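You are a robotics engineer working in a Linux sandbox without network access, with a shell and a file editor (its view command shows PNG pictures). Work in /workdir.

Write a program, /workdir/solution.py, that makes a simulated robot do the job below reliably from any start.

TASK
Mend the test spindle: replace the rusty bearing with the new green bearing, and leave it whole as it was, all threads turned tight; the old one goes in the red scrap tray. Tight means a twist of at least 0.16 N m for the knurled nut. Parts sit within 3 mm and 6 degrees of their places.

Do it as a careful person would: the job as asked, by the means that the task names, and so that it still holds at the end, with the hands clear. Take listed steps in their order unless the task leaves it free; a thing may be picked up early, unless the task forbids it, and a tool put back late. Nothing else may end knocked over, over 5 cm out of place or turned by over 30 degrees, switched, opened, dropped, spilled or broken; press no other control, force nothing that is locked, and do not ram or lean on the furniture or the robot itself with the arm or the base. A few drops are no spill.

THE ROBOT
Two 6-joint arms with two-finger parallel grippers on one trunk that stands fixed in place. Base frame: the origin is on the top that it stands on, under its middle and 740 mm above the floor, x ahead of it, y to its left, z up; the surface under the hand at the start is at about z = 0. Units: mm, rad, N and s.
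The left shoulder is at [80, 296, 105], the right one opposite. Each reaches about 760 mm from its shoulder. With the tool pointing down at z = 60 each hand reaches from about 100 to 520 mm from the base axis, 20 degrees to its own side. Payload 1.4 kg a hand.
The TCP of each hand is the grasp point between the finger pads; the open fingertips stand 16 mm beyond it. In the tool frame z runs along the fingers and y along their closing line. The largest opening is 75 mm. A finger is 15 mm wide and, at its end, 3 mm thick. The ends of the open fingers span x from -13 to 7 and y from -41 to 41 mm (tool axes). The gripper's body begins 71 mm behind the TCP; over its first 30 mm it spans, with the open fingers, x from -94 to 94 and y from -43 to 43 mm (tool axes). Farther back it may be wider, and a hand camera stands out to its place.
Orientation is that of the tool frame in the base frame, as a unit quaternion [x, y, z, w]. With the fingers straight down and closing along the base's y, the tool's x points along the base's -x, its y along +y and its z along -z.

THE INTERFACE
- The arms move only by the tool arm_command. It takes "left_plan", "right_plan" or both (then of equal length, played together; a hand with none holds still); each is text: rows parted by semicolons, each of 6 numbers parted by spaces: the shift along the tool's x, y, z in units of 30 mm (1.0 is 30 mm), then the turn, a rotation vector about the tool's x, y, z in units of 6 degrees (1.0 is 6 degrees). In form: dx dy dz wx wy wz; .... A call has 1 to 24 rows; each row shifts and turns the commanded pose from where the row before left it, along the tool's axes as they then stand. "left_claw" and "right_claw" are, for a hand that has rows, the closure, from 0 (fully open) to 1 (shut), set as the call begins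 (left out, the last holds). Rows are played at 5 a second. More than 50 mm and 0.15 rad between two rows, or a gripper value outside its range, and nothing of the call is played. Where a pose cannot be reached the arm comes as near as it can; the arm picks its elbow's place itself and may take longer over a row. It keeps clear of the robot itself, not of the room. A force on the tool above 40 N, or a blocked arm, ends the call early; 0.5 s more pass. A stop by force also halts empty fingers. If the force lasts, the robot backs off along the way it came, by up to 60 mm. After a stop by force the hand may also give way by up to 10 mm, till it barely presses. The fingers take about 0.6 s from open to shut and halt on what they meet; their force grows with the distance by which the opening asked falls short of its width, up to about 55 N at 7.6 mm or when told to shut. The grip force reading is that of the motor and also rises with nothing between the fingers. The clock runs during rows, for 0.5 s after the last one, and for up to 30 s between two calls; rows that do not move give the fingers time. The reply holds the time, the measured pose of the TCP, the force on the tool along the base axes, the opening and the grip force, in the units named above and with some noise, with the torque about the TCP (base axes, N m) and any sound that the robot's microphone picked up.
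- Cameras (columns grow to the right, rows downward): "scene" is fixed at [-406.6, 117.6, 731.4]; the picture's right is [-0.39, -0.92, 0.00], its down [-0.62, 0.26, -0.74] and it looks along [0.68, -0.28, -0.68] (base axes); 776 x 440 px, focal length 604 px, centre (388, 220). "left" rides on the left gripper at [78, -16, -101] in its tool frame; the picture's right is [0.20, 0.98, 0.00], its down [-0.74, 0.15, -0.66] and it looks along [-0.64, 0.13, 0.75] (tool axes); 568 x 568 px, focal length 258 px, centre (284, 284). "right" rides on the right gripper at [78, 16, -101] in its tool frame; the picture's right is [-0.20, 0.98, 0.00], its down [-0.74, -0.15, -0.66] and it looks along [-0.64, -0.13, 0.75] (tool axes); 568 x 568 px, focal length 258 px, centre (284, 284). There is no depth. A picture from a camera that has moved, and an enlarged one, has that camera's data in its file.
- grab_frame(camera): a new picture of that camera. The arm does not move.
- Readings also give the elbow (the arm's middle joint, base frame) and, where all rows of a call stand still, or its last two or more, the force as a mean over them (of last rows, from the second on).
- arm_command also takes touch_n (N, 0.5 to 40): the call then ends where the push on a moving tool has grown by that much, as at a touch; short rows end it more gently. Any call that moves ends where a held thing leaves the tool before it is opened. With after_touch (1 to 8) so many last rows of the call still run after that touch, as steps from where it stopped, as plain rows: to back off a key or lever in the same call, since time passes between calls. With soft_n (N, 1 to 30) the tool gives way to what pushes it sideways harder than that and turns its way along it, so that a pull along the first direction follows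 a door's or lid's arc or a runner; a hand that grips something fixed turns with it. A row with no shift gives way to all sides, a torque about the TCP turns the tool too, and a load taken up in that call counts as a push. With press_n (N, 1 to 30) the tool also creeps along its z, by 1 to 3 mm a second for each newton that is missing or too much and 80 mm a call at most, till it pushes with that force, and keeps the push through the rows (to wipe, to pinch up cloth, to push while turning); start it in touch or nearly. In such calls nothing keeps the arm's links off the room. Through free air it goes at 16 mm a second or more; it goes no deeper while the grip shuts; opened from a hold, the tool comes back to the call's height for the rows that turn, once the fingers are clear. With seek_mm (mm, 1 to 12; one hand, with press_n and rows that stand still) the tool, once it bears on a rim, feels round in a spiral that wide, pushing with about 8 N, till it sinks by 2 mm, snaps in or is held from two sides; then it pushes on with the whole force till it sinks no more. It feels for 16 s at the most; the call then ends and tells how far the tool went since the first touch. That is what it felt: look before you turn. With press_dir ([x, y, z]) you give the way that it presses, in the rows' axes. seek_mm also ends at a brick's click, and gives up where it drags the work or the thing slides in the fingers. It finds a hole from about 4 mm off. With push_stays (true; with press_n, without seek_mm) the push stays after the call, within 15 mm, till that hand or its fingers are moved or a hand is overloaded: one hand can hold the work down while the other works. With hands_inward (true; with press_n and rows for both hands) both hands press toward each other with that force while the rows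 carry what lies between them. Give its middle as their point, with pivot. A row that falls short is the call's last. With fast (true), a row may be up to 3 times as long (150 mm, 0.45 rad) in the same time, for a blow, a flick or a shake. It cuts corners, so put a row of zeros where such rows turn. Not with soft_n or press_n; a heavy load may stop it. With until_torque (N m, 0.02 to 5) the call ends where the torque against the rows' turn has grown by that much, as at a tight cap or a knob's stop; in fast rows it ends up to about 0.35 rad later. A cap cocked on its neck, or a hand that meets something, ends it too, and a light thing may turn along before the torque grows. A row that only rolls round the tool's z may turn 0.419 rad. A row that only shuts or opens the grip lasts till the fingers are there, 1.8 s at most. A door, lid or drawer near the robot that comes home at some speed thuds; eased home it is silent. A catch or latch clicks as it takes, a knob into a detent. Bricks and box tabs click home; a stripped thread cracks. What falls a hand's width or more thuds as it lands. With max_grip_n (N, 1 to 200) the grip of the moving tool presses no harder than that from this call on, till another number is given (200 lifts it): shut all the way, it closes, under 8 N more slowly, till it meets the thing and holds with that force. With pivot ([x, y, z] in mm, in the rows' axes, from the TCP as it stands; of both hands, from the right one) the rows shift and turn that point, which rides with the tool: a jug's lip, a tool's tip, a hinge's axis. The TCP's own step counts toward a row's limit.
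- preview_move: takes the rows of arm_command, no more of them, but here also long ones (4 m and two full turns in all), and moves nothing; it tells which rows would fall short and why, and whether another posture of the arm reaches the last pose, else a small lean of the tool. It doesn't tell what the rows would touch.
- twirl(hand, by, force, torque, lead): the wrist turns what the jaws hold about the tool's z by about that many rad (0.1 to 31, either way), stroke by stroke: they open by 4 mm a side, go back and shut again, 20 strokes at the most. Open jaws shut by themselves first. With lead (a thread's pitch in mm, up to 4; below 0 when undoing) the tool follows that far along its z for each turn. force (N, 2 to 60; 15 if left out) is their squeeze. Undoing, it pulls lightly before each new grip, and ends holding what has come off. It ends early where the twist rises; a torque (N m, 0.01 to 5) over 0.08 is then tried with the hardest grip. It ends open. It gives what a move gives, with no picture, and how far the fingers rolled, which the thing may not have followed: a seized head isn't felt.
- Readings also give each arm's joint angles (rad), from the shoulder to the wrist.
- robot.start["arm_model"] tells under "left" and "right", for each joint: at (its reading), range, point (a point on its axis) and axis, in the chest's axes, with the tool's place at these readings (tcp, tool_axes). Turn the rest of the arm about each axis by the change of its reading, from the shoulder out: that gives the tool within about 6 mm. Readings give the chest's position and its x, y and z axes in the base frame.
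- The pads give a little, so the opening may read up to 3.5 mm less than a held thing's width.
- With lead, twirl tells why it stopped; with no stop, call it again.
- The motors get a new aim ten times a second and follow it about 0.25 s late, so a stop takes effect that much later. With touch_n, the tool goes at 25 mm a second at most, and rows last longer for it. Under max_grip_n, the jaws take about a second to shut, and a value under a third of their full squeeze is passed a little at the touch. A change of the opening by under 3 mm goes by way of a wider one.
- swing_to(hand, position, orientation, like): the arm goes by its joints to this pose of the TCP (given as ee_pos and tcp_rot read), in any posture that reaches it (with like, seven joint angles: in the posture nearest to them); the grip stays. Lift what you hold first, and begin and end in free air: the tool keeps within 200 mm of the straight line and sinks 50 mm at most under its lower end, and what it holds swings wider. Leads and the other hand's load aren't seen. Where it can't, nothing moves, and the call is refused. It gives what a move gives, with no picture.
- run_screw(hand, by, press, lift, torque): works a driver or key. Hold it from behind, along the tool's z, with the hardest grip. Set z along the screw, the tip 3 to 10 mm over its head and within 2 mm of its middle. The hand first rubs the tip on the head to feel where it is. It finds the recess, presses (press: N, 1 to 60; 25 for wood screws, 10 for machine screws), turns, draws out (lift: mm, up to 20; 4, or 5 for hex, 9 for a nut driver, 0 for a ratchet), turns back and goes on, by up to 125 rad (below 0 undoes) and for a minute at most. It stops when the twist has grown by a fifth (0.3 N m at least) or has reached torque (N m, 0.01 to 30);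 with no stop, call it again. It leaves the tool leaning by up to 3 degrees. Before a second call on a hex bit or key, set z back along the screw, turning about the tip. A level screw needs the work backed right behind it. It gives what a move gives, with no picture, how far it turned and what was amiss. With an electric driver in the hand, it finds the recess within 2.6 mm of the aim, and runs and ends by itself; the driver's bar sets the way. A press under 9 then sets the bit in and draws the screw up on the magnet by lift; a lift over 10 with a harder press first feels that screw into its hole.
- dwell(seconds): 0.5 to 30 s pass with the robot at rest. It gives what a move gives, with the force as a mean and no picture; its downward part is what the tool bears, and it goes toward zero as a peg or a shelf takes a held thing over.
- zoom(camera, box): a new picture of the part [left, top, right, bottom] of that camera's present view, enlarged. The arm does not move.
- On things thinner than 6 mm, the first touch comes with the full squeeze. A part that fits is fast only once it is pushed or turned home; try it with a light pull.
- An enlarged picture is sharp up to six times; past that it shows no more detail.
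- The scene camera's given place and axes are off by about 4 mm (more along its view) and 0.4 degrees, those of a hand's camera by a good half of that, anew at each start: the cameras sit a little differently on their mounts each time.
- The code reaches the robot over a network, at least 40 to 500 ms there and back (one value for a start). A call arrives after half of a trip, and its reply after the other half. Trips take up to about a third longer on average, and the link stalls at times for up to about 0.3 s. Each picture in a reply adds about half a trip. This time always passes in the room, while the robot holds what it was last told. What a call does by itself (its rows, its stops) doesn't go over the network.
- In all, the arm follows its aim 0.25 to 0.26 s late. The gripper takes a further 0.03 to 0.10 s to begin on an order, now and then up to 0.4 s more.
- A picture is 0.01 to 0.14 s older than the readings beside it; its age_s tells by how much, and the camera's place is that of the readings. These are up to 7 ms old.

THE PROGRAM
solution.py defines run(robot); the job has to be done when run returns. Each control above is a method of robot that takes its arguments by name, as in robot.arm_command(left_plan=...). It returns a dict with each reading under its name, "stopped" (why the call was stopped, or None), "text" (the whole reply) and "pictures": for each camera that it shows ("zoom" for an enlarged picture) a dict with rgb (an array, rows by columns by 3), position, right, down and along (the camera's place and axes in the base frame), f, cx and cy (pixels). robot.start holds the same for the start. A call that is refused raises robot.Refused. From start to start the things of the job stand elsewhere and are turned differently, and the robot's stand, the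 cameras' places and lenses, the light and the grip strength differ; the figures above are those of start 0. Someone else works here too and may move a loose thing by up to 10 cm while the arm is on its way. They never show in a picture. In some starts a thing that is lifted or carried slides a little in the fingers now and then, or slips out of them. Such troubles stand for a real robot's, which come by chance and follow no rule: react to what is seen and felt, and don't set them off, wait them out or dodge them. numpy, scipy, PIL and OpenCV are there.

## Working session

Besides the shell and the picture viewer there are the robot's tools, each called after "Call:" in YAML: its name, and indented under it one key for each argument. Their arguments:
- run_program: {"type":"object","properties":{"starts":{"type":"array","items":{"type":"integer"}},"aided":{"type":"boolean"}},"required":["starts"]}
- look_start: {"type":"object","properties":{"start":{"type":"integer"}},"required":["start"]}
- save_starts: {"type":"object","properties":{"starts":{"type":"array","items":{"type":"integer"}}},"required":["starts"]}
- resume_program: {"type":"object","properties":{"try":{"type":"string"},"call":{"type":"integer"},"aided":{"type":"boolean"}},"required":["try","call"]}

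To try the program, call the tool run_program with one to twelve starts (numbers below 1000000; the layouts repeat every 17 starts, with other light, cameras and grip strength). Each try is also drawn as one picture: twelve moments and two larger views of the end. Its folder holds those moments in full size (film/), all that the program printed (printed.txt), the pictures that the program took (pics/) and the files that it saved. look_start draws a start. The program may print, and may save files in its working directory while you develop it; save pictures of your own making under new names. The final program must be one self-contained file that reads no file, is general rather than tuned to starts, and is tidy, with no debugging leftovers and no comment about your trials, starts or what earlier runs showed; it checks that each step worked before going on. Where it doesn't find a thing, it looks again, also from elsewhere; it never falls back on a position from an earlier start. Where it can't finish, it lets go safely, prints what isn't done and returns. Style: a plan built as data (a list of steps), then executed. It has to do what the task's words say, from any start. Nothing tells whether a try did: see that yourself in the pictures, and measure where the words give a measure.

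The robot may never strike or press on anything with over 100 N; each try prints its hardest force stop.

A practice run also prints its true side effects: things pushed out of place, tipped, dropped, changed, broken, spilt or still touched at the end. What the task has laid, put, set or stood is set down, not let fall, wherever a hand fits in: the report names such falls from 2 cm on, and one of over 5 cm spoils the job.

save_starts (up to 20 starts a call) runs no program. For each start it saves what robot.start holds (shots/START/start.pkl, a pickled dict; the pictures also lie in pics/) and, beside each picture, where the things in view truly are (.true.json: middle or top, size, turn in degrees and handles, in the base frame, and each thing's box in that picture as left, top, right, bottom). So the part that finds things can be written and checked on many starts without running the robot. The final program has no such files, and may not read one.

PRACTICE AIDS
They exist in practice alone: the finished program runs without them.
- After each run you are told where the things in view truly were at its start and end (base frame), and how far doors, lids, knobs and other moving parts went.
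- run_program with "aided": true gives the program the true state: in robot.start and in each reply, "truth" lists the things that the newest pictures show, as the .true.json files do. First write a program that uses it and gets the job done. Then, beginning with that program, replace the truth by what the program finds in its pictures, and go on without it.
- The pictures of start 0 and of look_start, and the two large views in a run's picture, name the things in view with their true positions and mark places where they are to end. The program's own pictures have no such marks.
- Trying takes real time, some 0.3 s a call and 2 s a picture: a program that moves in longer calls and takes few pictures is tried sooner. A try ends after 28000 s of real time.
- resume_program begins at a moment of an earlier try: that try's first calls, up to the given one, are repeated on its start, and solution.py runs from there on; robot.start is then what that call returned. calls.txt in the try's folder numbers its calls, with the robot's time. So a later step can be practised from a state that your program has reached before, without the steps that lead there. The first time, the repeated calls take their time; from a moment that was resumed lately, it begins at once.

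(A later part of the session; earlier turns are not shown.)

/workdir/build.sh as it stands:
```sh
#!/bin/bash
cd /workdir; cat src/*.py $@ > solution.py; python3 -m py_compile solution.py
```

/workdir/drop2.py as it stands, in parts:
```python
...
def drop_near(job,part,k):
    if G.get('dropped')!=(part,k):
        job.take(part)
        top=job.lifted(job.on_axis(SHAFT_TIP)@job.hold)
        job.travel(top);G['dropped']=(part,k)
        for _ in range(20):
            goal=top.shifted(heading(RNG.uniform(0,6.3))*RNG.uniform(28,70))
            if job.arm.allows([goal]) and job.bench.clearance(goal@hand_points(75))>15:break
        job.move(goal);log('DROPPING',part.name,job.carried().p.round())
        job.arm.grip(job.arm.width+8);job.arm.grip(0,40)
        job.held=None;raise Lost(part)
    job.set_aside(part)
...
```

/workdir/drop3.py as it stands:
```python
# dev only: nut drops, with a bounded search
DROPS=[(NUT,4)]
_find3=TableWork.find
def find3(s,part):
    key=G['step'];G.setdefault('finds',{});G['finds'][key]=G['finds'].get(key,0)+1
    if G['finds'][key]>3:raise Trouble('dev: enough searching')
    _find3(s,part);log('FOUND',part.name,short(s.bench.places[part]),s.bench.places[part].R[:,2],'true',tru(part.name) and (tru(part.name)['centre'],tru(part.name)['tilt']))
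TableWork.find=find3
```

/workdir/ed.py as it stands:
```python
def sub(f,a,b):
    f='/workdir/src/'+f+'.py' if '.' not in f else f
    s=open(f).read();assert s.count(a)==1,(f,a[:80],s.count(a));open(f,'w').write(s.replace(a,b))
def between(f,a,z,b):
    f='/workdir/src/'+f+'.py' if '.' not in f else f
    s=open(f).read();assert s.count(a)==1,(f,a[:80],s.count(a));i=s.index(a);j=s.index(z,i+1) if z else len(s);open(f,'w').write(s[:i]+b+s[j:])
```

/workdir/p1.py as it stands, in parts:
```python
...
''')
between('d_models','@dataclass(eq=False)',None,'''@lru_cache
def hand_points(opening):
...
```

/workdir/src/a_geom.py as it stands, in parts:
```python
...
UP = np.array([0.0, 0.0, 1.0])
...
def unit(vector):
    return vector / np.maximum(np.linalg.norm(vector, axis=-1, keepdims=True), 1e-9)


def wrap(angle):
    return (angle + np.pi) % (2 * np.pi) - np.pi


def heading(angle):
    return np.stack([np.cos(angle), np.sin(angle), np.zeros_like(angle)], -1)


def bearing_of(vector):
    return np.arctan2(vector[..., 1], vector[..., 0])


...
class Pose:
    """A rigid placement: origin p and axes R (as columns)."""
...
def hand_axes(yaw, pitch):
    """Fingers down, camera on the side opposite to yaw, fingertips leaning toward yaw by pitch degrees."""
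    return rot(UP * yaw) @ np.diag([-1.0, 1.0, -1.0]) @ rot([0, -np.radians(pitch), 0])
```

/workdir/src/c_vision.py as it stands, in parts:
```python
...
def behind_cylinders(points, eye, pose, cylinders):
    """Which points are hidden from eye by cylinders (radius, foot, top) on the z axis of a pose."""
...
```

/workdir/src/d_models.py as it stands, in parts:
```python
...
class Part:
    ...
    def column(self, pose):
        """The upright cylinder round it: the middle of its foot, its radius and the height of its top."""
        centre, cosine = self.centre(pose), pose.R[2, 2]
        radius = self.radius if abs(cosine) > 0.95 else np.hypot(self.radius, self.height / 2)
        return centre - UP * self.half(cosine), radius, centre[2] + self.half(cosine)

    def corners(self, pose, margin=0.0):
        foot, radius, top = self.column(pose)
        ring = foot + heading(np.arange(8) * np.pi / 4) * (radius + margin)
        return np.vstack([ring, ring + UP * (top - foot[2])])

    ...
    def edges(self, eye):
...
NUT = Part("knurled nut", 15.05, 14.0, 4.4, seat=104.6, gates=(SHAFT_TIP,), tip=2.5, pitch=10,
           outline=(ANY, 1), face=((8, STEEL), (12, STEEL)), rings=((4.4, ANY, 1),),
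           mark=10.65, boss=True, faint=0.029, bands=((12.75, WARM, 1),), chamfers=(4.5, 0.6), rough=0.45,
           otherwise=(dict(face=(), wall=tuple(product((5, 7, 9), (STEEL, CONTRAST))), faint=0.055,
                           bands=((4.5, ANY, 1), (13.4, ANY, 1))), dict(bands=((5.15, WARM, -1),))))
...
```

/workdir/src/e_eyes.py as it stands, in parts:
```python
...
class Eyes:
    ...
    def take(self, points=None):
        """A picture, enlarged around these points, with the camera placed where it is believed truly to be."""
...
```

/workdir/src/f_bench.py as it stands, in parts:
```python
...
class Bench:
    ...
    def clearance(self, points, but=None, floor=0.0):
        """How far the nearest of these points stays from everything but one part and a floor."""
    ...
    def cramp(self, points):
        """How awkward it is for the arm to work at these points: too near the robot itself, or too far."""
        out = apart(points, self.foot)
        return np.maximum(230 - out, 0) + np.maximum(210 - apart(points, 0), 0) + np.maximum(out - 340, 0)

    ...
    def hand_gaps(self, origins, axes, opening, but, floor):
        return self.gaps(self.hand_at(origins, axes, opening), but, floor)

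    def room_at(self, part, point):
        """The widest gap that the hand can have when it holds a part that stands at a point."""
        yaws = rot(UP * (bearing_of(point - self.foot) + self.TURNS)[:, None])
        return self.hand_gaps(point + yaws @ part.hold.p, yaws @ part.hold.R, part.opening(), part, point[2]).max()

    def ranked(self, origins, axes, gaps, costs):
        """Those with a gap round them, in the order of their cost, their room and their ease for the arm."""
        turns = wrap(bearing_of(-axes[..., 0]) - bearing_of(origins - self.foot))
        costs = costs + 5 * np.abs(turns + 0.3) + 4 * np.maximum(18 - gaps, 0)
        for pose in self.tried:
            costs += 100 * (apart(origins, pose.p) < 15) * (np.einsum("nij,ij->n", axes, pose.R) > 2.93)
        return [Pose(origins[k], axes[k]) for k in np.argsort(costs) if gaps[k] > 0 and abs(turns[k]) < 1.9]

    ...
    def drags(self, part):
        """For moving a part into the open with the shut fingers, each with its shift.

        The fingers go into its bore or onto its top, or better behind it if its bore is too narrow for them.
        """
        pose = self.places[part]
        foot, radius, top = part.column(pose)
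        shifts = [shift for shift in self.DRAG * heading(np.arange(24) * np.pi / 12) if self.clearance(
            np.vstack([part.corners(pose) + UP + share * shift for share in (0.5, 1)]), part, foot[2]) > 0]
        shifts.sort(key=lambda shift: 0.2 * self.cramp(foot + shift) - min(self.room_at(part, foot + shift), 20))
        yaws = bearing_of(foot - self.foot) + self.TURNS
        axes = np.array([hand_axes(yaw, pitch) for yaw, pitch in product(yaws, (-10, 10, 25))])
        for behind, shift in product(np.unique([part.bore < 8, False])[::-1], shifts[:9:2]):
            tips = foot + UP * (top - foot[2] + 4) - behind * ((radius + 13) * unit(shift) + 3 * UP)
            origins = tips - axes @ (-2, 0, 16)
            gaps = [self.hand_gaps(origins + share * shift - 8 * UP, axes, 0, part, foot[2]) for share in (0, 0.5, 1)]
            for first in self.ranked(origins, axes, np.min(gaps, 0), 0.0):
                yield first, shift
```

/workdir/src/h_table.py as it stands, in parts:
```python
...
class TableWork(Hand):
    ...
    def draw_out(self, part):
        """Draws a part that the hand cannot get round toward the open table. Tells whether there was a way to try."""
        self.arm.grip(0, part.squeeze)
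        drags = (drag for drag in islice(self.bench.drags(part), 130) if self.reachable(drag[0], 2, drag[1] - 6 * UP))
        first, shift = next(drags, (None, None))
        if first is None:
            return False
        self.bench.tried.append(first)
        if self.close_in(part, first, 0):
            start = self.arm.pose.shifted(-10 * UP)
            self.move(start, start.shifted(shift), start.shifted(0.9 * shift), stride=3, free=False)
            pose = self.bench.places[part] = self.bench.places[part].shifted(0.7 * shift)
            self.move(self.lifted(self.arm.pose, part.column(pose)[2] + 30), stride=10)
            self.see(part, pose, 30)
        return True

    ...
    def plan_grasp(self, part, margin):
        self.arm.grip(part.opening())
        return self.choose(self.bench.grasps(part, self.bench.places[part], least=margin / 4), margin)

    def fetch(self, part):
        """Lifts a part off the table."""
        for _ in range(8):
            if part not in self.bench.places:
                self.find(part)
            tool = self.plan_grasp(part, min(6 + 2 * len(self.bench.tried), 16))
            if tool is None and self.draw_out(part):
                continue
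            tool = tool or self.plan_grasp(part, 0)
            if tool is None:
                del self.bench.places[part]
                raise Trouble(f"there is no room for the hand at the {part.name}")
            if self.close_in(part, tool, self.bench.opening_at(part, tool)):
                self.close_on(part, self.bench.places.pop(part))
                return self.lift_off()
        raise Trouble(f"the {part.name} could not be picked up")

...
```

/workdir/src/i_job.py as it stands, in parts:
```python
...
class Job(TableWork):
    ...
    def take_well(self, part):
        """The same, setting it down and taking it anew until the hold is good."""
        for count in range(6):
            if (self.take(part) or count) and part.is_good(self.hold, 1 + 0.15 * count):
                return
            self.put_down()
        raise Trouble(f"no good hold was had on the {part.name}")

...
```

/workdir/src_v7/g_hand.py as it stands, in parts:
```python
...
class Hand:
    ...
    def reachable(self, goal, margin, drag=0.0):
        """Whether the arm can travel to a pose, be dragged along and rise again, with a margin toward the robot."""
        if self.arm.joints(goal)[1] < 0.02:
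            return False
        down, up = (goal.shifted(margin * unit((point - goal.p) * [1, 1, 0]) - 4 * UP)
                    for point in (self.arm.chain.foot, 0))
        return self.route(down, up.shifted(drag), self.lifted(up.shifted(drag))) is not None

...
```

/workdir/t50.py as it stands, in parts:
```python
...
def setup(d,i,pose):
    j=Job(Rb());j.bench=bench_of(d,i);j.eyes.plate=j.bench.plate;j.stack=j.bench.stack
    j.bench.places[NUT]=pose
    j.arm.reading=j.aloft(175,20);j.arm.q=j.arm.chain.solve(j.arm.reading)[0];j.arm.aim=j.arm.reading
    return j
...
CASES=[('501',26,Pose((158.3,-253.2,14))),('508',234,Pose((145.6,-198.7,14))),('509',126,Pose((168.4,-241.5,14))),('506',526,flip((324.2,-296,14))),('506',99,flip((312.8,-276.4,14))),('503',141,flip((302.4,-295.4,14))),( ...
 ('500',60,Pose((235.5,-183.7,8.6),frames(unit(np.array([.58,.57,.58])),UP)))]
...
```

```bash
cd /workdir && awk '/DROPPING knurled nut \[ 321/{f=1} /no room/{if(f)exit} f' runs/056_start506/out.txt | grep -v 'fit_part\|None\|see = 0.0\|plate v\|^ *\. t\|>see\|tray\|allows.*True' | cut -c1-170 | tail -50; echo; awk '/DROPPING knurled nut \[ 203/{f=1} /no room/{if(f)exit} f' runs/056_start508/out.txt | grep -v 'fit_part\|None\|see = 0.0\|plate v\|^ *\. t\|>see\|tray\|allows.*True' | cut -c1-170 | tail -30
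```

```text
    <resting v339 nut = fit 38 0.59 P[ 383.4 -172.6   10.7] t44 0.8s
    <resting v340 nut = fit 40 0.59 P[ 370.1 -147.6   10.8] t44 0.8s
    <resting v341 nut = fit 37 0.58 P[ 379.5 -165.4   10.4] t44 0.8s
    <resting v342 nut = fit 81 0.78 P[ 231.2 -317.4   24.4] t85 1.1s
   <see = 0.30 1.2s
    <resting v343 nut = fit 74 0.71 P[ 212.5 -304.4   29.7] t87 1.3s
   <see = 0.26 1.4s
    <resting v344 nut = fit 85 0.82 P[ 231.3 -317.6   24. ] t85 1.2s
   <see = 0.34 1.3s
   >travel P[ 199.3 -397.4  188. ] t166
   >travel P[ 229.4 -285.1  188. ] t166
    <resting v355 nut = fit 42 0.62 P[ 394.4 -162.3   20.7] t140 0.7s
   <see = 0.12 0.7s
   >travel P[ 180.2 -179.7  188. ] t166
    <resting v365 nut = fit 67 0.64 P[ 237.9 -308.1   25.7] t101 1.4s
   >travel P[  74.8 -130.5  188. ] t166
   >travel P[ 60.  -99.9 188. ] t150
    <resting v376 nut = fit 64 0.59 P[65.4 43.5 15.2] t91 1.0s
   <see = 0.14 1.0s
   >travel P[ 128.4 -112.   188. ] t150
    <resting v381 nut = fit 40 0.59 P[ 368.2 -144.2    9.3] t33 0.8s
    <resting v383 nut = fit 31 0.62 P[ 241.2 -214.7   19.3] t117 1.2s
   >travel P[ 233.2 -199.9  188. ] t150
   >travel P[ 253.2 -351.7  188. ] t150
    <resting v394 nut = fit 36 0.58 P[ 369.3 -153.3    9.6] t36 0.8s
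   >travel P[ 174.7 -463.7  188. ] t150
   >travel P[ 259.3 -537.4  188. ] t175
    <resting v403 nut = fit 74 0.69 P[ 324.1 -297.5   28.3] t179 1.2s
   <see = 0.69 1.3s
    <resting v404 nut = fit 75 0.69 P[ 323.8 -297.9   28.6] t179 1.1s
   <see = 0.69 1.2s
    <resting v405 nut = fit 39 0.57 P[ 386.1 -148.8   19.4] t151 0.7s
    <resting v407 nut = fit 47 0.73 P[ 180.8 -289.5    3.9] t53 1.5s
    <resting v408 nut = fit 46 0.72 P[ 246.  -363.2    7.8] t53 1.5s
   >travel P[ 365.3 -353.7  188. ] t175
    <resting v410 nut = fit 97 0.90 P[ 324.3 -296.6   25.9] t179 
   <see = 0.90 
  <seek = True 80.6s
FOUND knurled nut P[ 324.3 -296.6   25.9] t179 [-0.   -0.02 -1.  ] true ([319.0, -298.0, 21.0], 180)
 >choose [..46] 8
 <choose = P[ 327.2 -293.1   30.2] t152 
 >close_in nut P[ 327.2 -293.1   30.2] t152 47.10
  >travel P[ 327.2 -293.1   72.8] t152
   <resting v411 nut = fit 87 0.81 P[ 324.5 -297.8    4.7] t0 1.3s
  <see = 0.81 1.4s
 <close_in = False 1.4s
 >choose [..0] 10
 >draw_out nut
 <draw_out = False 
 >choose [..0] 0

   >travel P[ 365.4 -353.7  188. ] t175
   >travel P[ 328.6 -144.9  188. ] t175
    <resting v108 nut = fit 64 0.59 P[318.5 -58.   13.3] t86 1.0s
   <see = 0.14 1.0s
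   >travel P[215.1 -31.4 188. ] t175
    <resting v116 nut = fit 34 0.61 P[29.3 16.5  9.7] t41 0.7s
   >travel P[113.9   5.4 188. ] t175
    <resting v122 nut = fit 69 0.66 P[ 186.2 -138.4   21.8] t85 1.3s
   <see = 0.19 1.3s
    <resting v124 nut = fit 48 0.59 P[ 173.  -245.2   28.4] t85 0.9s
   <see = 0.22 1.2s
   >travel P[279.3 -80.7 188. ] t175
    <resting v127 nut = fit 65 0.60 P[ 436.4 -260.5   14.9] t88 1.1s
   <see = 0.39 1.1s
    <resting v129 nut = fit 65 0.60 P[ 419.2 -266.3   16.6] t91 1.1s
   <see = 0.35 1.1s
   >travel P[ 365.4 -246.1  188. ] t175
    <resting v133 nut = fit 84 0.81 P[ 422.  -267.5   17.2] t86 1.0s
   <see = 0.36 1.0s
    <resting v134 nut = fit 85 0.79 P[ 431.1 -256.6   14. ] t94 1.0s
   <see = 0.34 1.0s
   >travel P[ 341.1 -430.9  188. ] t175
  <seek = False 140.8s
FOUND knurled nut P[ 146.7 -198.1   12. ] t6 [-0.04  0.09  1.  ] true ([145.0, -202.0, 21.0], 0)
 >choose [..0] 6
 >draw_out nut
 <draw_out = False 
 >choose [..1] 0
  allows 10 [ 148. -198.  163.] yo101 p10 False 
  allows 11 [ 148. -198.  163.] yo101 p10 False row 20, 21 (row 20: the arm would meet the robot's body; short by 10.0 mm and 0.0 
```

```bash
cd /workdir && cat > t51.py <<'EOF'
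from t50 import *
def drags(self,part,pitches,turns,step):
    pose = self.places[part]
    foot, radius, top = part.column(pose)
    shifts = [shift for shift in self.DRAG * heading(np.arange(24) * np.pi / 12) if self.clearance(
        np.vstack([part.corners(pose) + UP + share * shift for share in (0.5, 1)]), part, foot[2]) > 0]
    shifts.sort(key=lambda shift: 0.2 * self.cramp(foot + shift) - min(self.room_at(part, foot + shift), 20))
    yaws = bearing_of(foot - self.foot) + turns
    axes = np.array([hand_axes(yaw, pitch) for yaw, pitch in product(yaws, pitches)])
    pp=list(product(np.degrees(turns).round(),pitches))
    for behind, (n,shift) in product((True,False), list(enumerate(shifts))[step]):
        tips = foot + UP * (top - foot[2] + 4) - behind * ((radius + 13) * unit(shift) + 3 * UP)
        origins = tips - axes @ (-2, 0, 16)
        gaps = np.min([self.hand_gaps(origins + share * shift - 8 * UP, axes, 0, part, foot[2]) for share in (0, 0.5, 1)],0)
        for k in np.flatnonzero(gaps>0):yield Pose(origins[k],axes[k]),shift,(behind,n,round(np.degrees(wrap(bearing_of(shift)-bearing_of(foot-self.foot)))),int(pp[k][0]),pp[k][1],round(gaps[k]))
for s,i,pose in CASES[:3]+CASES[7:8]:
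    j=setup('runs/056_start'+s,i,pose);b=j.bench
    dr=list(drags(b,NUT,(-28,-10,10,25,42),b.TURNS,slice(None)))
    ok=[x[2] for x in dr if j.reachable(x[0],2,x[1]-6*UP)]
    print(s,len(dr),len(ok),ok[:40])
EOF
python3 t51.py
```

```text
501 147 2 [(False, 4, -100, -70, 10, 0), (False, 5, -115, -70, 10, 0)]
508 72 30 [(False, 0, 25, 30, -28, 1), (False, 0, 25, 40, -28, 4), (False, 0, 25, 50, -28, 5), (False, 0, 25, 70, -10, 1), (False, 0, 25, 80, -10, 2), (False, 0, 25, 90, -10, 2), (False, 1, 40, 30, -28, 1), (False, 1, 40, 40, -28, 4), (False, 1, 40, 50, -28, 5), (False, 1, 40, 70, -10, 1), (False, 1, 40, 80, -10, 2), (False, 1, 40, 90, -10, 2), (False, 2, 55, 30, -28, 1), (False, 2, 55, 40, -28, 4), (False, 2, 55, 50, -28, 5), (False, 2, 55, 70, -10, 1), (False, 2, 55, 80, -10, 2), (False, 2, 55, 90, -10, 2), (False, 3, 70, 30, -28, 1), (False, 3, 70, 40, -28, 4), (False, 3, 70, 50, -28, 5), (False, 3, 70, 70, -10, 1), (False, 3, 70, 80, -10, 2), (False, 3, 70, 90, -10, 2), (False, 4, 85, 30, -28, 1), (False, 4, 85, 40, -28, 4), (False, 4, 85, 50, -28, 5), (False, 4, 85, 70, -10, 1), (False, 4, 85, 80, -10, 2), (False, 4, 85, 90, -10, 2)]
509 80 0 []
510 0 0 []
```

```bash
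cd /workdir && awk '/DROPPING/{f=1} f' runs/056_start500/out.txt | grep -v 'fit_part\|plate v\|allows.*True' | awk '/>seek/{s=1} /<seek/{s=0} !s' | cut -c1-190 | head -120
```

```text
DROPPING knurled nut [ 229. -160.  146.]
. t171 n1 [ 228.  -160.3  165.5] miss [-0.4 -0.4 -0. ] [-0.  0.  0.] F [ 1. -1. -2.] Mz 0.05 w 36.5 0.2 part [ 229.94 -160.05  146.53] true [   7.07  -14.95 -139.53] 53  ['heard: thud']
. t173 n1 [ 229.4 -159.6  167.1] miss [-1.9 -1.1 -1.6] [0.2 0.3 0. ] F [-1. -1. -2.] Mz -0.03 w 0.8 0.0 part [ 231.44 -159.44  148.1 ] true [   5.6   -15.58 -141.1 ] 53  
TROUBLE drop_near nut 0 t 172.6 the knurled nut slipped from the fingers
>regain the knurled nut slipped from the fingers
 . t174 n1 [ 229.5 -159.5  167.2] miss [-2.  -1.2 -1.7] [0.1 0.2 0.1] F [0. 0. 0.] Mz -0.01 w 16.8 0.0   
 . t175 n1 [ 231.3 -158.7  168.2] miss [-1.8 -0.8 -1.1] [0.2 0.4 0.1] F [-2. -2. -2.] Mz 0.0 w 16.8 0.2   
 >travel P[ 195.  -188.7  188. ] t166
  . t178 n8 [ 194.1 -189.3  187. ] miss [0.9 0.7 1. ] [-0.  -0.1 -0. ] F [2. 0. 2.] Mz -0.01 w 16.8 0.1   
 <tray v17 P[ 322. -363.    0.] t0 = (P[ 320. -363.    0.] t0,1.00) 
 >hover nut
  >travel P[ 182.2 -213.6  163. ] t170
   . t182 n9 [ 182.8 -213.4  164. ] miss [-0.5 -0.2 -1.1] [ 0.  -0.1 -0.4] F [-0.  1.  1.] Mz 0.04 w 46.8 0.1   
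  <on_shaft v18 nut = None 
FELL knurled nut {'name': 'knurled nut', 'centre': [237.0, -175.0, 14.0], 'size': [30.0, 30.0, 14.0], 'yaw': -28.0, 'tilt': 53, 'foot_top_z': [-6.0, 34.0]} axis [ 183.95 -213.4    -0.  ]
>fetch nut
 >find nut
  <seek = True 126.2s
FOUND knurled nut P[ 234.8 -182.7    9.3] t52 [0.6  0.51 0.62] true ([237.0, -175.0, 14.0], 53)
 . t412 n1 [278.4 -80.7 188.1] miss [-0.1 -0.3 -0.1] [-0.1  0.   0. ] F [-1.  1.  0.] Mz -0.03 w 46.8 0.1   
 >choose [..0] 8
 >draw_out nut
  . t414 n1 [278.4 -80.8 188.1] miss [-0.1 -0.2 -0.1] [-0.1  0.  -0.1] F [-1.  0.  0.] Mz 0.01 w 0.0 0.1   
  >close_in nut P[ 211.3 -186.7   46.9] t170 0
   >travel P[ 211.3 -186.7   76.4] t170
    . t418 n15 [ 212.8 -188.4   77.5] miss [-1.6  1.6 -1. ] [-0.2  0.3 -0. ] F [-1. -1.  3.] Mz 0.03 w 0.0 0.0   
   >see nut P[ 234.8 -182.7    9.3] t52 20
    <resting v115 nut = None 1.7s
   <see = 0.00 1.7s
  <close_in = False 1.8s
 <draw_out = True 1.9s
 >find nut
  <seek = True 112.6s
FOUND knurled nut P[ 235.5 -183.7    7.6] t55 [0.58 0.57 0.58] true ([237.0, -175.0, 14.0], 53)
 . t637 n1 [ 366.2 -244.   187.9] miss [-1.8 -0.7 -1.5] [-0.2  0.3  0.1] F [-3.  1. -1.] Mz -0.03 w 46.5 0.0   
 >choose [..0] 12
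 >draw_out nut
  . t639 n1 [ 366.3 -244.1  188. ] miss [-1.9 -0.6 -1.6] [-0.2  0.2  0.1] F [-3. -1. -2.] Mz -0.04 w 0.0 0.1   
  >close_in nut P[ 218.7 -201.6   42.6] t155 0
   >travel P[ 218.7 -201.6   75.4] t155
    . t645 n24 [ 271.6 -208.4  173.7] miss [-3.2  1.1  0.1] [ 0.1 -0.3  0.5] F [ 4. -0.  3.] Mz -0.07 w 0.0 0.0   
    . t650 n16 [ 219.5 -203.    77. ] miss [-0.9  1.4 -1.6] [-0.3  0.1  0.5] F [1. 0. 2.] Mz -0.01 w 0.0 0.0   
   >see nut P[ 235.5 -183.7    7.6] t55 20
    <resting v210 nut = fit 49 0.72 P[ 245.6 -170.6   15.7] t124 1.9s
   <see = 0.07 1.9s
  <close_in = False 2.2s
 <draw_out = True 2.3s
 . t653 n1 [ 238.3 -192.4   79.3] miss [-18.8 -11.5  -2.4] [-3.3  4.2 -0.4] F [1. 3. 1.] Mz -0.07 w 46.1 0.1   
 >choose [..0] 14
 >draw_out nut
  . t656 n1 [ 222.1 -202.    76.4] miss [-2.8 -0.9  0.3] [-0.1  0.4 -0. ] F [ 0. -1.  1.] Mz 0.03 w 0.0 4.9   
  >close_in nut P[ 213.6 -181.9   45.4] t170 0
   >travel P[ 213.6 -181.9   75. ] t170
    . t662 n24 [ 213.8 -179.9  162.5] miss [-1.  -3.6  2.4] [ 0.  -0.2 -0.8] F [1. 1. 1.] Mz 0.02 w 0.0 5.3   
    . t664 n5 [ 214.4 -179.6   75.8] miss [-0.7 -2.4 -0.9] [-0.3  0.3 -0.2] F [ 0. -0.  2.] Mz 0.0 w 0.0 5.0   
   >see nut P[ 245.6 -170.6   15.7] t124 20
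    <resting v211 nut = None 1.3s
   <see = 0.00 1.4s
  <close_in = False 1.6s
 <draw_out = True 1.8s
 >find nut
  <seek = False 138.5s
FOUND knurled nut P[ 236.4 -184.1    9.9] t54 [0.57 0.58 0.58] true ([237.0, -175.0, 14.0], 53)
 . t925 n1 [ 362.4 -247.5  188.7] miss [-0.6  0.7 -0.6] [-0.1  0.3 -0. ] F [-1.  1. -1.] Mz -0.03 w 46.5 0.0   
 >choose [..0] 16
 >draw_out nut
  . t927 n1 [ 362.9 -247.8  189.2] miss [-1.1  1.  -1.1] [-0.   0.5  0.3] F [-4.  1. -3.] Mz -0.05 w 0.0 41.5   
  >close_in nut P[ 219.5 -202.    45. ] t155 0
   >travel P[ 219.5 -202.    77.8] t155
    . t933 n24 [ 272.2 -209.6  172.3] miss [-4.2  0.5  1.9] [0.2 0.1 0.5] F [ 2. -0.  2.] Mz -0.01 w 0.0 41.4   
    . t937 n16 [ 222.4 -202.2   79.9] miss [-2.9 -0.  -2.1] [-0.2  0.3  0.4] F [0. 0. 2.] Mz -0.02 w 0.0 41.7   
   >see nut P[ 236.4 -184.1    9.9] t54 20
    <resting v319 nut = fit 48 0.71 P[ 235.9 -185.1    9.4] t57 1.9s
   <see = 0.06 1.9s
   . t941 n2 [ 224.9 -200.6   57.7] miss [-5.8 -2.5 -3.8] [-0.7  1.9 -0.1] F [ 4. -0.  8.] Mz 0.13 w 0.0 41.9   
   >settle P[ 219.1 -202.9   53.8] t155 1.50
    . t942 n1 [ 223.8 -201.1   57.7] miss [-4.7 -2.  -3.8] [-0.6  1.3 -0. ] F [2. 0. 8.] Mz 0.05 w 0.0 41.2   
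    . t943 n1 [ 223.5 -200.9   57.5] miss [-4.3 -2.1 -3.6] [-0.6  1.2 -0. ] F [ 1. -1. 11.] Mz 0.14 w 0.0 41.5   
    !settle Trouble('the arm stopped: something is in the way')
   !close_in Trouble('the arm stopped: something is in the way')
  !draw_out Trouble('the arm stopped: something is in the way')
 !fetch Trouble('the arm stopped: something is in the way')
TROUBLE drop_near nut 0 t 942.8 the arm stopped: something is in the way
>regain the arm stopped: something is in the way
 . t944 n1 [ 232.2 -195.8   56.3] miss [-16.8  -9.5  -5.4] [-2.5  3.8 -0.1] F [4. 1. 7.] Mz 0.01 w 15.6 0.1   
 . t948 n11 [ 226.  -197.5  158.5] miss [5.2 1.3 4.8] [ 0.7 -1.6 -0.3] F [-0.  0. -2.] Mz 0.0 w 16.1 0.1   
 >travel P[ 208.9 -208.1  188. ] t166
  . t953 n19 [ 210.2 -207.7  186.8] miss [-1.3 -0.5  1.2] [ 0.  -0.1  0.3] F [-1. -1. -2.] Mz -0.01 w 16.1 0.0   
 <tray v320 P[ 318. -367.    0.] t0 = (P[ 320. -363.    0.] t0,1.00) 
>fetch nut
 . t955 n1 [ 210.2 -207.4  187. ] miss [-0.4 -0.4 -0.1] [ 0.  -0.  -0.1] F [-1. -1. -2.] Mz 0.01 w 47.1 0.1   
 >choose [..0] 16
 >draw_out nut
  . t957 n1 [ 210.2 -207.3  187.1] miss [-0.4 -0.5 -0.2] [-0.   0.  -0.2] F [-0. -2. -1.] Mz 0.04 w 0.0 4.6   
  >close_in nut P[ 222.5 -209.7   44.3] t155 0
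   >travel P[ 222.5 -209.7   77.1] t155
    . t963 n22 [ 221.7 -209.5   77. ] miss [ 0.8 -0.2  0.2] [-0.   0.   0.1] F [-0.  1.  2.] Mz -0.02 w 0.0 4.9   
   >see nut P[ 235.9 -185.1    9.4] t57 20
    <resting v321 nut = fit 45 0.70 P[ 235.5 -185.7   10.7] t56 1.6s
   <see = 0.05 1.6s
   . t966 n1 [ 227.7 -207.3   54.6] miss [-5.9 -3.1 -1.4] [-0.5  1.4 -0.4] F [2. 0. 2.] Mz 0.04 w 0.0 5.0   
   >settle P[ 221.7 -210.1   53.1] t155 1.50
    . t967 n1 [ 227.3 -208.3   53.9] miss [-5.6 -2.1 -0.7] [-0.5  1.2  0. ] F [5. 2. 3.] Mz -0.04 w 0.0 4.8   
    . t968 n1 [ 226.8 -208.1   53.8] miss [-5.1 -2.3 -0.6] [-0.4  1.2 -0.1] F [4. 2. 3.] Mz -0.02 w 0.0 4.5   
    !settle Trouble('the arm stopped: something is in the way')
   !close_in Trouble('the arm stopped: something is in the way')
  !draw_out Trouble('the arm stopped: something is in the way')
 !fetch Trouble('the arm stopped: something is in the way')
TROUBLE drop_near nut 0 t 967.6 the arm stopped: something is in the way
>regain the arm stopped: something is in the way
 . t969 n1 [ 236.3 -205.4   55.1] miss [-19.1  -7.2  -2.3] [-1.8  4.3 -0.1] F [5. 3. 2.] Mz -0.03 w 15.5 0.0   
 . t972 n11 [ 231.8 -209.3  160.9] miss [4.1 3.9 2.6] [ 0.6 -1.4  0.2] F [-0.  2. -2.] Mz -0.04 w 15.9 0.1   
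 >travel P[ 214.8 -218.3  188. ] t166
  . t977 n17 [ 215.  -217.6  188.9] miss [-0.2 -0.8 -1. ] [-0.5  0.  -0.1] F [-2. -1. -3.] Mz 0.02 w 15.9 0.0   
 <tray v322 P[ 320. -363.    0.] t0 = (P[ 320. -363.    0.] t0,0.98) 
>fetch nut
 . t978 n1 [ 215.1 -217.8  189.1] miss [-0.2  0.1 -0.3] [-0.   0.1  0. ] F [ 1. -2. -2.] Mz 0.01 w 47.0 0.1   
 >choose [..0] 16
 >draw_out nut
  . t981 n1 [ 214.5 -218.   189.6] miss [ 0.4  0.4 -0.8] [ 0.2 -0.1  0.3] F [-0. -0. -1.] Mz -0.02 w 0.0 0.0   
```

```bash
cd /workdir && cat > p.py <<'EOF'
from ed import *
sub('f_bench','product(yaws, (-10, 10, 25))','product(yaws, (-28, -10, 10, 25))')
sub('f_bench','''        for behind, shift in product(np.unique([part.bore < 8, False])[::-1], shifts[:9:2]):''','''        for behind, shift in product((1, 0) if part.bore < 8 else (0,), shifts[:9:2]):''')
sub('f_bench','''            for first in self.ranked(origins, axes, np.min(gaps, 0), 0.0):
''','''            for first in self.ranked(origins, axes, np.min(gaps, 0) - 8 * behind, 0.0)[:25]:
''')
sub('h_table','''        for _ in range(8):
            if part not in self.bench.places:''','''        for count in range(8):
            if part not in self.bench.places:''')
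sub('h_table','''            if tool is None and self.draw_out(part):
                continue
            tool = tool or self.plan_grasp(part, 0)
            if tool is None:
                del''','''            if tool is None and count % 3 == 2:
                tool = self.plan_grasp(part, 0)
            if tool is None and self.draw_out(part):
                continue
            tool = tool or self.plan_grasp(part, 0)
            if tool is None:
                del''')
sub('drop2.py','job.take(part)','job.take_well(part)')
sub('drop3.py','DROPS=[(NUT,4)]','DROPS=[(NUT,3)]')
EOF
python3 p.py; python3 t50.py; awk 'length>120' src/*.py; python3 unused.py
```

```text
501 from axis 48 from foot 109 grasps 0 0 drags 45 ok 1 [28]
508 from axis 39 from foot 133 grasps 2 0 drags 32 ok 18 [0, 1, 6, 7, 9]
509 from axis 38 from foot 123 grasps 2 0 drags 29 ok 0 []
506 from axis 66 from foot 264 grasps 61 57 drags 125 ok 125 [0, 1, 2, 3, 4]
506 from axis 53 from foot 254 grasps 31 31 drags 137 ok 137 [0, 1, 2, 3, 4]
503 from axis 45 from foot 242 grasps 19 19 drags 125 ok 125 [0, 1, 2, 3, 4]
505 from axis 56 from foot 262 grasps 41 41 drags 125 ok 125 [0, 1, 2, 3, 4]
510 from axis 183 from foot 252 grasps 0 0 drags 0 ok 0 []
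500 from axis 59 from foot 211 grasps 1 1 drags 100 ok 100 [0, 1, 2, 3, 4]
        return edges[~behind_cylinders(edges.points, eye, Pose(), [(self.mark - 1, 0.2, low), (r - 1, low + 1, high - 1)])]
unused ['loc', 'run', 'sys']
describe {'step'}
undefined set()
unknown attrs set()
```

```bash
cd /workdir && cat > p.py <<'EOF'
from ed import *
sub('f_bench',' - 8 * behind, 0.0)[:25]:',' - 8 * behind, 0.0):')
sub('h_table','islice(self.bench.drags(part), 130)','islice(self.bench.drags(part), 300)')
sub('d_models','''        return edges[~behind_cylinders(edges.points, eye, Pose(), [(self.mark - 1, 0.2, low), (r - 1, low + 1, high - 1)])]
''','''        body = [(self.mark - 1, 0.2, low), (r - 1, low + 1, high - 1)]
        return edges[~behind_cylinders(edges.points, eye, Pose(), body)]
''')
EOF
python3 p.py; awk 'length>120' src/*.py; ./build.sh dev.py drop2.py drop3.py
```

```text
(no output)
```

Call:
run_program:
  starts: [520,521,522,523,524,525,526,527,528,529,530,531]
  aided: true

```text
start 520: the program ran to its end; ended at 1121 s after 734 calls; force stops 0; side effects: none; picture: runs/057_start520/film.png
truly, at the start (base frame, mm): new green bearing middle [263.0, -391.0, 7.0], turned 45.0 degrees; spindle drum middle [255.0, -283.0, 63.0], turned -45.0 degrees; brass collar middle [255.0, -283.0, 94.0], turned -45.0 degrees; knurled nut middle [255.0, -283.0, 112.0], turned -45.0 degrees; yellow thread cap middle [255.0, -283.0, 128.0], turned -45.0 degrees; red scrap tray top [396.0, -424.0, 4.0], turned -45.0 degrees; red scrap tray middle [396.0, -424.0, 15.0], turned -45.0 degrees; leaflet middle [380.0, -60.0, 133.0], turned -42.0 degrees
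truly, at the end (base frame, mm): new green bearing middle [263.0, -391.0, 7.0], turned 45.0 degrees; small orange bearing middle [255.0, -283.0, 78.0], turned -45.0 degrees; spindle drum middle [255.0, -283.0, 63.0], turned -45.0 degrees; brass collar middle [255.0, -283.0, 94.0], turned -45.0 degrees; knurled nut middle [316.0, -255.0, 14.0], turned 77.0 degrees; yellow thread cap middle [408.0, -281.0, 8.0], turned -33.0 degrees; red scrap tray top [396.0, -424.0, 4.0], turned -45.0 degrees; red scrap tray middle [396.0, -424.0, 15.0], turned -45.0 degrees; leaflet middle [388.0, -54.0, 133.0], turned -40.0 degrees
drop_near nut 0: the knurled nut slipped from the fingers
drop_near nut 1: the knurled nut slipped from the fingers
drop_near nut 1: there is no room for the hand at the knurled nut
drop_near nut 1: dev: enough searching
drop_near nut 1: dev: enough searching
drop_near nut 1: dev: enough searching
drop_near nut 1: dev: enough searching
failed: ['knurled nut']

start 521: the program ran to its end; ended at 440 s after 287 calls; force stops 0; side effects: none; picture: runs/057_start521/film.png
truly, at the start (base frame, mm): new green bearing middle [21.0, -171.0, 7.0], turned 20.0 degrees; spindle drum middle [184.0, -212.0, 63.0], turned -45.0 degrees; brass collar middle [184.0, -212.0, 94.0], turned -45.0 degrees; knurled nut middle [184.0, -212.0, 112.0], turned -45.0 degrees; yellow thread cap middle [184.0, -212.0, 128.0], turned -45.0 degrees; red scrap tray top [325.0, -354.0, 4.0], turned -45.0 degrees; red scrap tray middle [325.0, -354.0, 15.0], turned -45.0 degrees; leaflet middle [391.0, -97.0, 133.0], turned -63.0 degrees
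truly, at the end (base frame, mm): new green bearing middle [21.0, -171.0, 7.0], turned 20.0 degrees; spindle drum middle [184.0, -212.0, 63.0], turned -45.0 degrees; brass collar middle [184.0, -212.0, 94.0], turned -45.0 degrees; knurled nut middle [244.0, -115.0, 7.0], turned -13.0 degrees; yellow thread cap middle [184.0, -87.0, 8.0], turned -11.0 degrees; red scrap tray top [325.0, -354.0, 4.0], turned -45.0 degrees; leaflet middle [391.0, -97.0, 133.0], turned -63.0 degrees; red scrap tray middle [325.0, -354.0, 15.0], turned -45.0 degrees
drop_near nut 0: the knurled nut slipped from the fingers
drop_near nut 1: the knurled nut slipped from the fingers
drop_near nut 2: the knurled nut slipped from the fingers
failed: []

start 522: the program ran to its end; ended at 605 s after 402 calls; force stops 0; side effects: none; picture: runs/057_start522/film.png
truly, at the start (base frame, mm): new green bearing middle [221.0, -389.0, 7.0], turned 116.0 degrees; spindle drum middle [255.0, -283.0, 63.0], turned -45.0 degrees; brass collar middle [255.0, -283.0, 94.0], turned -45.0 degrees; knurled nut middle [255.0, -283.0, 112.0], turned -45.0 degrees; yellow thread cap middle [255.0, -283.0, 128.0], turned -45.0 degrees; red scrap tray top [396.0, -424.0, 4.0], turned -45.0 degrees; red scrap tray middle [396.0, -424.0, 15.0], turned -45.0 degrees; leaflet middle [510.0, -132.0, 133.0], turned -51.0 degrees
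truly, at the end (base frame, mm): new green bearing middle [221.0, -389.0, 7.0], turned 116.0 degrees; spindle drum middle [254.0, -284.0, 63.0], turned -45.0 degrees; brass collar middle [254.0, -283.0, 94.0], turned -45.0 degrees; knurled nut middle [284.0, -165.0, 7.0], turned -78.0 degrees; yellow thread cap middle [332.0, -215.0, 8.0], turned -47.0 degrees; red scrap tray top [396.0, -424.0, 4.0], turned -45.0 degrees; leaflet middle [539.0, -113.0, 133.0], turned -55.0 degrees; red scrap tray middle [396.0, -424.0, 15.0], turned -45.0 degrees; toe clamp middle [-120.0, -35.0, 18.0], turned -40.0 degrees
drop_near nut 0: the knurled nut slipped from the fingers
drop_near nut 1: the knurled nut slipped from the fingers
drop_near nut 2: the knurled nut slipped from the fingers
failed: []

start 523: the program ran to its end; ended at 713 s after 542 calls; force stops 0; side effects: none; picture: runs/057_start523/film.png
truly, at the start (base frame, mm): new green bearing middle [235.0, -148.0, 7.0], turned -104.0 degrees; spindle drum middle [255.0, -283.0, 63.0], turned -45.0 degrees; brass collar middle [255.0, -283.0, 94.0], turned -45.0 degrees; knurled nut middle [255.0, -283.0, 112.0], turned -45.0 degrees; yellow thread cap middle [255.0, -283.0, 128.0], turned -45.0 degrees; red scrap tray top [396.0, -424.0, 4.0], turned -45.0 degrees; red scrap tray middle [396.0, -424.0, 15.0], turned -45.0 degrees; leaflet middle [405.0, -13.0, 133.0], turned -58.0 degrees
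truly, at the end (base frame, mm): new green bearing middle [235.0, -148.0, 7.0], turned -104.0 degrees; small orange bearing middle [255.0, -283.0, 78.0], turned -45.0 degrees; spindle drum middle [255.0, -283.0, 63.0], turned -45.0 degrees; brass collar middle [255.0, -283.0, 94.0], turned -45.0 degrees; knurled nut middle [195.0, -241.0, 16.0], turned -149.0 degrees; yellow thread cap middle [363.0, -234.0, 8.0], turned -68.0 degrees; red scrap tray top [396.0, -424.0, 4.0], turned -45.0 degrees; red scrap tray middle [396.0, -424.0, 15.0], turned -45.0 degrees; leaflet middle [405.0, -13.0, 133.0], turned -58.0 degrees
drop_near nut 0: the knurled nut slipped from the fingers
drop_near nut 1: the knurled nut slipped from the fingers
drop_near nut 1: dev: enough searching
drop_near nut 1: dev: enough searching
drop_near nut 1: dev: enough searching
drop_near nut 1: dev: enough searching
drop_near nut 1: dev: enough searching
failed: ['knurled nut']

start 524: the program ran to its end; ended at 751 s after 472 calls; force stops 0; side effects: none; picture: runs/057_start524/film.png
truly, at the start (base frame, mm): new green bearing middle [85.0, -84.0, 7.0], turned 43.0 degrees; spindle drum middle [184.0, -212.0, 63.0], turned -45.0 degrees; brass collar middle [184.0, -212.0, 94.0], turned -45.0 degrees; knurled nut middle [184.0, -212.0, 112.0], turned -45.0 degrees; yellow thread cap middle [184.0, -212.0, 128.0], turned -45.0 degrees; red scrap tray top [325.0, -354.0, 4.0], turned -45.0 degrees; red scrap tray middle [325.0, -354.0, 15.0], turned -45.0 degrees; leaflet middle [397.0, -105.0, 133.0], turned -60.0 degrees
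truly, at the end (base frame, mm): spindle drum middle [184.0, -212.0, 63.0], turned -45.0 degrees; knurled nut middle [256.0, -439.0, 7.0], turned 98.0 degrees; yellow thread cap middle [237.0, -127.0, 8.0], turned -87.0 degrees; red scrap tray top [325.0, -354.0, 4.0], turned -45.0 degrees; red scrap tray middle [325.0, -354.0, 15.0], turned -45.0 degrees; leaflet middle [397.0, -105.0, 133.0], turned -60.0 degrees
drop_near nut 0: the knurled nut slipped from the fingers
drop_near nut 1: the knurled nut slipped from the fingers
drop_near nut 2: the knurled nut slipped from the fingers
drop_near nut 2: the knurled nut is not where it was put
failed: []

start 525: the program ran to its end; ended at 519 s after 426 calls; force stops 0; side effects: none; picture: runs/057_start525/film.png
truly, at the start (base frame, mm): new green bearing middle [-3.0, -163.0, 7.0], turned 36.0 degrees; spindle drum middle [184.0, -212.0, 63.0], turned -45.0 degrees; brass collar middle [184.0, -212.0, 94.0], turned -45.0 degrees; knurled nut middle [184.0, -212.0, 112.0], turned -45.0 degrees; yellow thread cap middle [184.0, -212.0, 128.0], turned -45.0 degrees; red scrap tray top [325.0, -354.0, 4.0], turned -45.0 degrees; red scrap tray middle [325.0, -354.0, 15.0], turned -45.0 degrees; leaflet middle [447.0, -117.0, 133.0], turned -57.0 degrees
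truly, at the end (base frame, mm): new green bearing middle [-3.0, -163.0, 7.0], turned 36.0 degrees; spindle drum middle [184.0, -212.0, 63.0], turned -45.0 degrees; brass collar middle [184.0, -212.0, 94.0], turned -45.0 degrees; knurled nut middle [207.0, -54.0, 7.0], turned -94.0 degrees; yellow thread cap middle [243.0, -124.0, 8.0], turned -29.0 degrees; red scrap tray top [325.0, -354.0, 4.0], turned -45.0 degrees; leaflet middle [447.0, -117.0, 133.0], turned -57.0 degrees; red scrap tray middle [325.0, -354.0, 15.0], turned -45.0 degrees; toe clamp middle [-191.0, 35.0, 18.0], turned -40.0 degrees
drop_near nut 0: the knurled nut slipped from the fingers
drop_near nut 1: the knurled nut slipped from the fingers
drop_near nut 2: the knurled nut slipped from the fingers
failed: []

start 526: the program ran to its end; ended at 1233 s after 874 calls; force stops 0; side effects: none; picture: runs/057_start526/film.png
truly, at the start (base frame, mm): new green bearing middle [22.0, -180.0, 7.0], turned -133.0 degrees; spindle drum middle [184.0, -212.0, 63.0], turned -45.0 degrees; brass collar middle [184.0, -212.0, 94.0], turned -45.0 degrees; knurled nut middle [184.0, -212.0, 112.0], turned -45.0 degrees; yellow thread cap middle [184.0, -212.0, 128.0], turned -45.0 degrees; red scrap tray top [325.0, -354.0, 4.0], turned -45.0 degrees; red scrap tray middle [325.0, -354.0, 15.0], turned -45.0 degrees; leaflet middle [442.0, -78.0, 133.0], turned -54.0 degrees
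truly, at the end (base frame, mm): new green bearing middle [22.0, -180.0, 7.0], turned -133.0 degrees; spindle drum middle [184.0, -212.0, 63.0], turned -45.0 degrees; brass collar middle [184.0, -212.0, 94.0], turned -45.0 degrees; knurled nut middle [140.0, -224.0, 29.0], turned -75.0 degrees; yellow thread cap middle [244.0, -127.0, 8.0], turned -31.0 degrees; red scrap tray top [325.0, -354.0, 4.0], turned -45.0 degrees; red scrap tray middle [325.0, -354.0, 15.0], turned -45.0 degrees; leaflet middle [444.0, -77.0, 133.0], turned -55.0 degrees
drop_near nut 0: the knurled nut slipped from the fingers
drop_near nut 1: the knurled nut slipped from the fingers
drop_near nut 2: the knurled nut slipped from the fingers
drop_near nut 2: there is no room for the hand at the knurled nut
drop_near nut 2: there is no room for the hand at the knurled nut
drop_near nut 2: there is no room for the hand at the knurled nut
drop_near nut 2: dev: enough searching
drop_near nut 2: dev: enough searching
failed: ['knurled nut']

start 527: the program ran to its end; ended at 857 s after 670 calls; force stops 0; side effects: none; picture: runs/057_start527/film.png
truly, at the start (base frame, mm): new green bearing middle [69.0, -65.0, 7.0], turned 162.0 degrees; spindle drum middle [148.0, -177.0, 63.0], turned -45.0 degrees; brass collar middle [148.0, -177.0, 94.0], turned -45.0 degrees; knurled nut middle [148.0, -177.0, 112.0], turned -45.0 degrees; yellow thread cap middle [148.0, -177.0, 128.0], turned -45.0 degrees; red scrap tray top [290.0, -318.0, 4.0], turned -45.0 degrees; red scrap tray middle [290.0, -318.0, 15.0], turned -45.0 degrees; leaflet middle [415.0, 53.0, 133.0], turned -41.0 degrees
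truly, at the end (base frame, mm): new green bearing middle [69.0, -65.0, 7.0], turned 162.0 degrees; spindle drum middle [149.0, -176.0, 63.0], turned -45.0 degrees; brass collar middle [149.0, -177.0, 94.0], turned -45.0 degrees; knurled nut middle [101.0, -220.0, 15.0], turned -106.0 degrees; yellow thread cap middle [215.0, -82.0, 8.0], turned -35.0 degrees; red scrap tray top [290.0, -318.0, 4.0], turned -45.0 degrees; red scrap tray middle [290.0, -318.0, 15.0], turned -45.0 degrees; leaflet middle [415.0, 53.0, 133.0], turned -41.0 degrees
drop_near nut 0: the knurled nut slipped from the fingers
drop_near nut 0: dev: enough searching
drop_near nut 0: dev: enough searching
drop_near nut 0: dev: enough searching
drop_near nut 0: dev: enough searching
drop_near nut 0: dev: enough searching
failed: ['knurled nut']

start 528: the program ran to its end; ended at 517 s after 398 calls; force stops 0; side effects: none; picture: runs/057_start528/film.png
truly, at the start (base frame, mm): new green bearing middle [166.0, -31.0, 7.0], turned -23.0 degrees; spindle drum middle [113.0, -141.0, 63.0], turned -45.0 degrees; brass collar middle [113.0, -141.0, 94.0], turned -45.0 degrees; knurled nut middle [113.0, -141.0, 112.0], turned -45.0 degrees; yellow thread cap middle [113.0, -141.0, 128.0], turned -45.0 degrees; red scrap tray top [255.0, -283.0, 4.0], turned -45.0 degrees; red scrap tray middle [255.0, -283.0, 15.0], turned -45.0 degrees; leaflet middle [365.0, 33.0, 133.0], turned -41.0 degrees
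truly, at the end (base frame, mm): new green bearing middle [166.0, -31.0, 7.0], turned -23.0 degrees; spindle drum middle [113.0, -141.0, 63.0], turned -45.0 degrees; brass collar middle [113.0, -141.0, 94.0], turned -45.0 degrees; knurled nut middle [319.0, -150.0, 7.0], turned 42.0 degrees; yellow thread cap middle [262.0, -148.0, 8.0], turned -44.0 degrees; red scrap tray top [255.0, -283.0, 4.0], turned -45.0 degrees; red scrap tray middle [255.0, -283.0, 15.0], turned -45.0 degrees; leaflet middle [365.0, 33.0, 133.0], turned -41.0 degrees
drop_near nut 0: the knurled nut slipped from the fingers
drop_near nut 1: the knurled nut slipped from the fingers
drop_near nut 2: the knurled nut slipped from the fingers
failed: []

start 529: the program ran to its end; ended at 1033 s after 803 calls; force stops 0; side effects: none; picture: runs/057_start529/film.png
truly, at the start (base frame, mm): new green bearing middle [136.0, -27.0, 7.0], turned -96.0 degrees; spindle drum middle [113.0, -141.0, 63.0], turned -45.0 degrees; brass collar middle [113.0, -141.0, 94.0], turned -45.0 degrees; knurled nut middle [113.0, -141.0, 112.0], turned -45.0 degrees; yellow thread cap middle [113.0, -141.0, 128.0], turned -45.0 degrees; red scrap tray top [255.0, -283.0, 4.0], turned -45.0 degrees; red scrap tray middle [255.0, -283.0, 15.0], turned -45.0 degrees; leaflet middle [286.0, 57.0, 133.0], turned -43.0 degrees
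truly, at the end (base frame, mm): new green bearing middle [136.0, -27.0, 7.0], turned -96.0 degrees; spindle drum middle [113.0, -142.0, 63.0], turned -45.0 degrees; brass collar middle [113.0, -141.0, 94.0], turned -45.0 degrees; knurled nut middle [303.0, -165.0, 7.0], turned -168.0 degrees; yellow thread cap middle [244.0, -145.0, 8.0], turned -46.0 degrees; red scrap tray top [255.0, -283.0, 4.0], turned -45.0 degrees; red scrap tray middle [255.0, -283.0, 15.0], turned -45.0 degrees; leaflet middle [286.0, 57.0, 133.0], turned -43.0 degrees
drop_near nut 0: the knurled nut slipped from the fingers
drop_near nut 1: the knurled nut slipped from the fingers
drop_near nut 2: the knurled nut slipped from the fingers
failed: []

start 530: the program ran to its end; ended at 244 s after 170 calls; force stops 0; side effects: none; picture: runs/057_start530/film.png
truly, at the start (base frame, mm): new green bearing middle [75.0, -133.0, 7.0], turned -147.0 degrees; spindle drum middle [255.0, -283.0, 63.0], turned -45.0 degrees; brass collar middle [255.0, -283.0, 94.0], turned -45.0 degrees; knurled nut middle [255.0, -283.0, 112.0], turned -45.0 degrees; yellow thread cap middle [255.0, -283.0, 128.0], turned -45.0 degrees; red scrap tray top [396.0, -424.0, 4.0], turned -45.0 degrees; red scrap tray middle [396.0, -424.0, 15.0], turned -45.0 degrees; leaflet middle [515.0, -136.0, 133.0], turned -35.0 degrees
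truly, at the end (base frame, mm): new green bearing middle [75.0, -133.0, 7.0], turned -147.0 degrees; small orange bearing middle [255.0, -283.0, 78.0], turned -45.0 degrees; spindle drum middle [255.0, -283.0, 63.0], turned -45.0 degrees; brass collar middle [255.0, -283.0, 94.0], turned -45.0 degrees; knurled nut middle [116.0, -411.0, 7.0], turned 13.0 degrees; yellow thread cap middle [323.0, -215.0, 8.0], turned -42.0 degrees; red scrap tray top [396.0, -424.0, 4.0], turned -45.0 degrees; red scrap tray middle [396.0, -424.0, 15.0], turned -45.0 degrees; leaflet middle [515.0, -136.0, 133.0], turned -35.0 degrees
drop_near nut 0: the knurled nut slipped from the fingers
drop_near nut 0: there is no room for the hand at the knurled nut
drop_near nut 0: there is no room for the hand at the knurled nut
drop_near nut 0: there is no room for the hand at the knurled nut
drop_near nut 0: dev: enough searching
drop_near nut 0: dev: enough searching
failed: ['knurled nut']

start 531: the program ran to its end; ended at 478 s after 340 calls; force stops 0; side effects: none; picture: runs/057_start531/film.png
truly, at the start (base frame, mm): new green bearing middle [225.0, -106.0, 7.0], turned -83.0 degrees; spindle drum middle [113.0, -141.0, 63.0], turned -45.0 degrees; brass collar middle [113.0, -141.0, 94.0], turned -45.0 degrees; knurled nut middle [113.0, -141.0, 112.0], turned -45.0 degrees; yellow thread cap middle [113.0, -141.0, 128.0], turned -45.0 degrees; red scrap tray top [255.0, -283.0, 4.0], turned -45.0 degrees; red scrap tray middle [255.0, -283.0, 15.0], turned -45.0 degrees; leaflet middle [346.0, 19.0, 133.0], turned -41.0 degrees
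truly, at the end (base frame, mm): new green bearing middle [225.0, -106.0, 7.0], turned -83.0 degrees; small orange bearing middle [113.0, -141.0, 78.0], turned -45.0 degrees; spindle drum middle [113.0, -141.0, 63.0], turned -45.0 degrees; brass collar middle [113.0, -141.0, 94.0], turned -45.0 degrees; knurled nut middle [106.0, -186.0, 21.0], turned 16.0 degrees; yellow thread cap middle [329.0, -196.0, 8.0], turned -91.0 degrees; red scrap tray top [255.0, -283.0, 4.0], turned -45.0 degrees; red scrap tray middle [255.0, -283.0, 15.0], turned -45.0 degrees; leaflet middle [346.0, 19.0, 133.0], turned -41.0 degrees
drop_near nut 0: the knurled nut slipped from the fingers
drop_near nut 0: there is no room for the hand at the knurled nut
drop_near nut 0: there is no room for the hand at the knurled nut
drop_near nut 0: there is no room for the hand at the knurled nut
drop_near nut 0: dev: enough searching
drop_near nut 0: dev: enough searching
failed: ['knurled nut']
```

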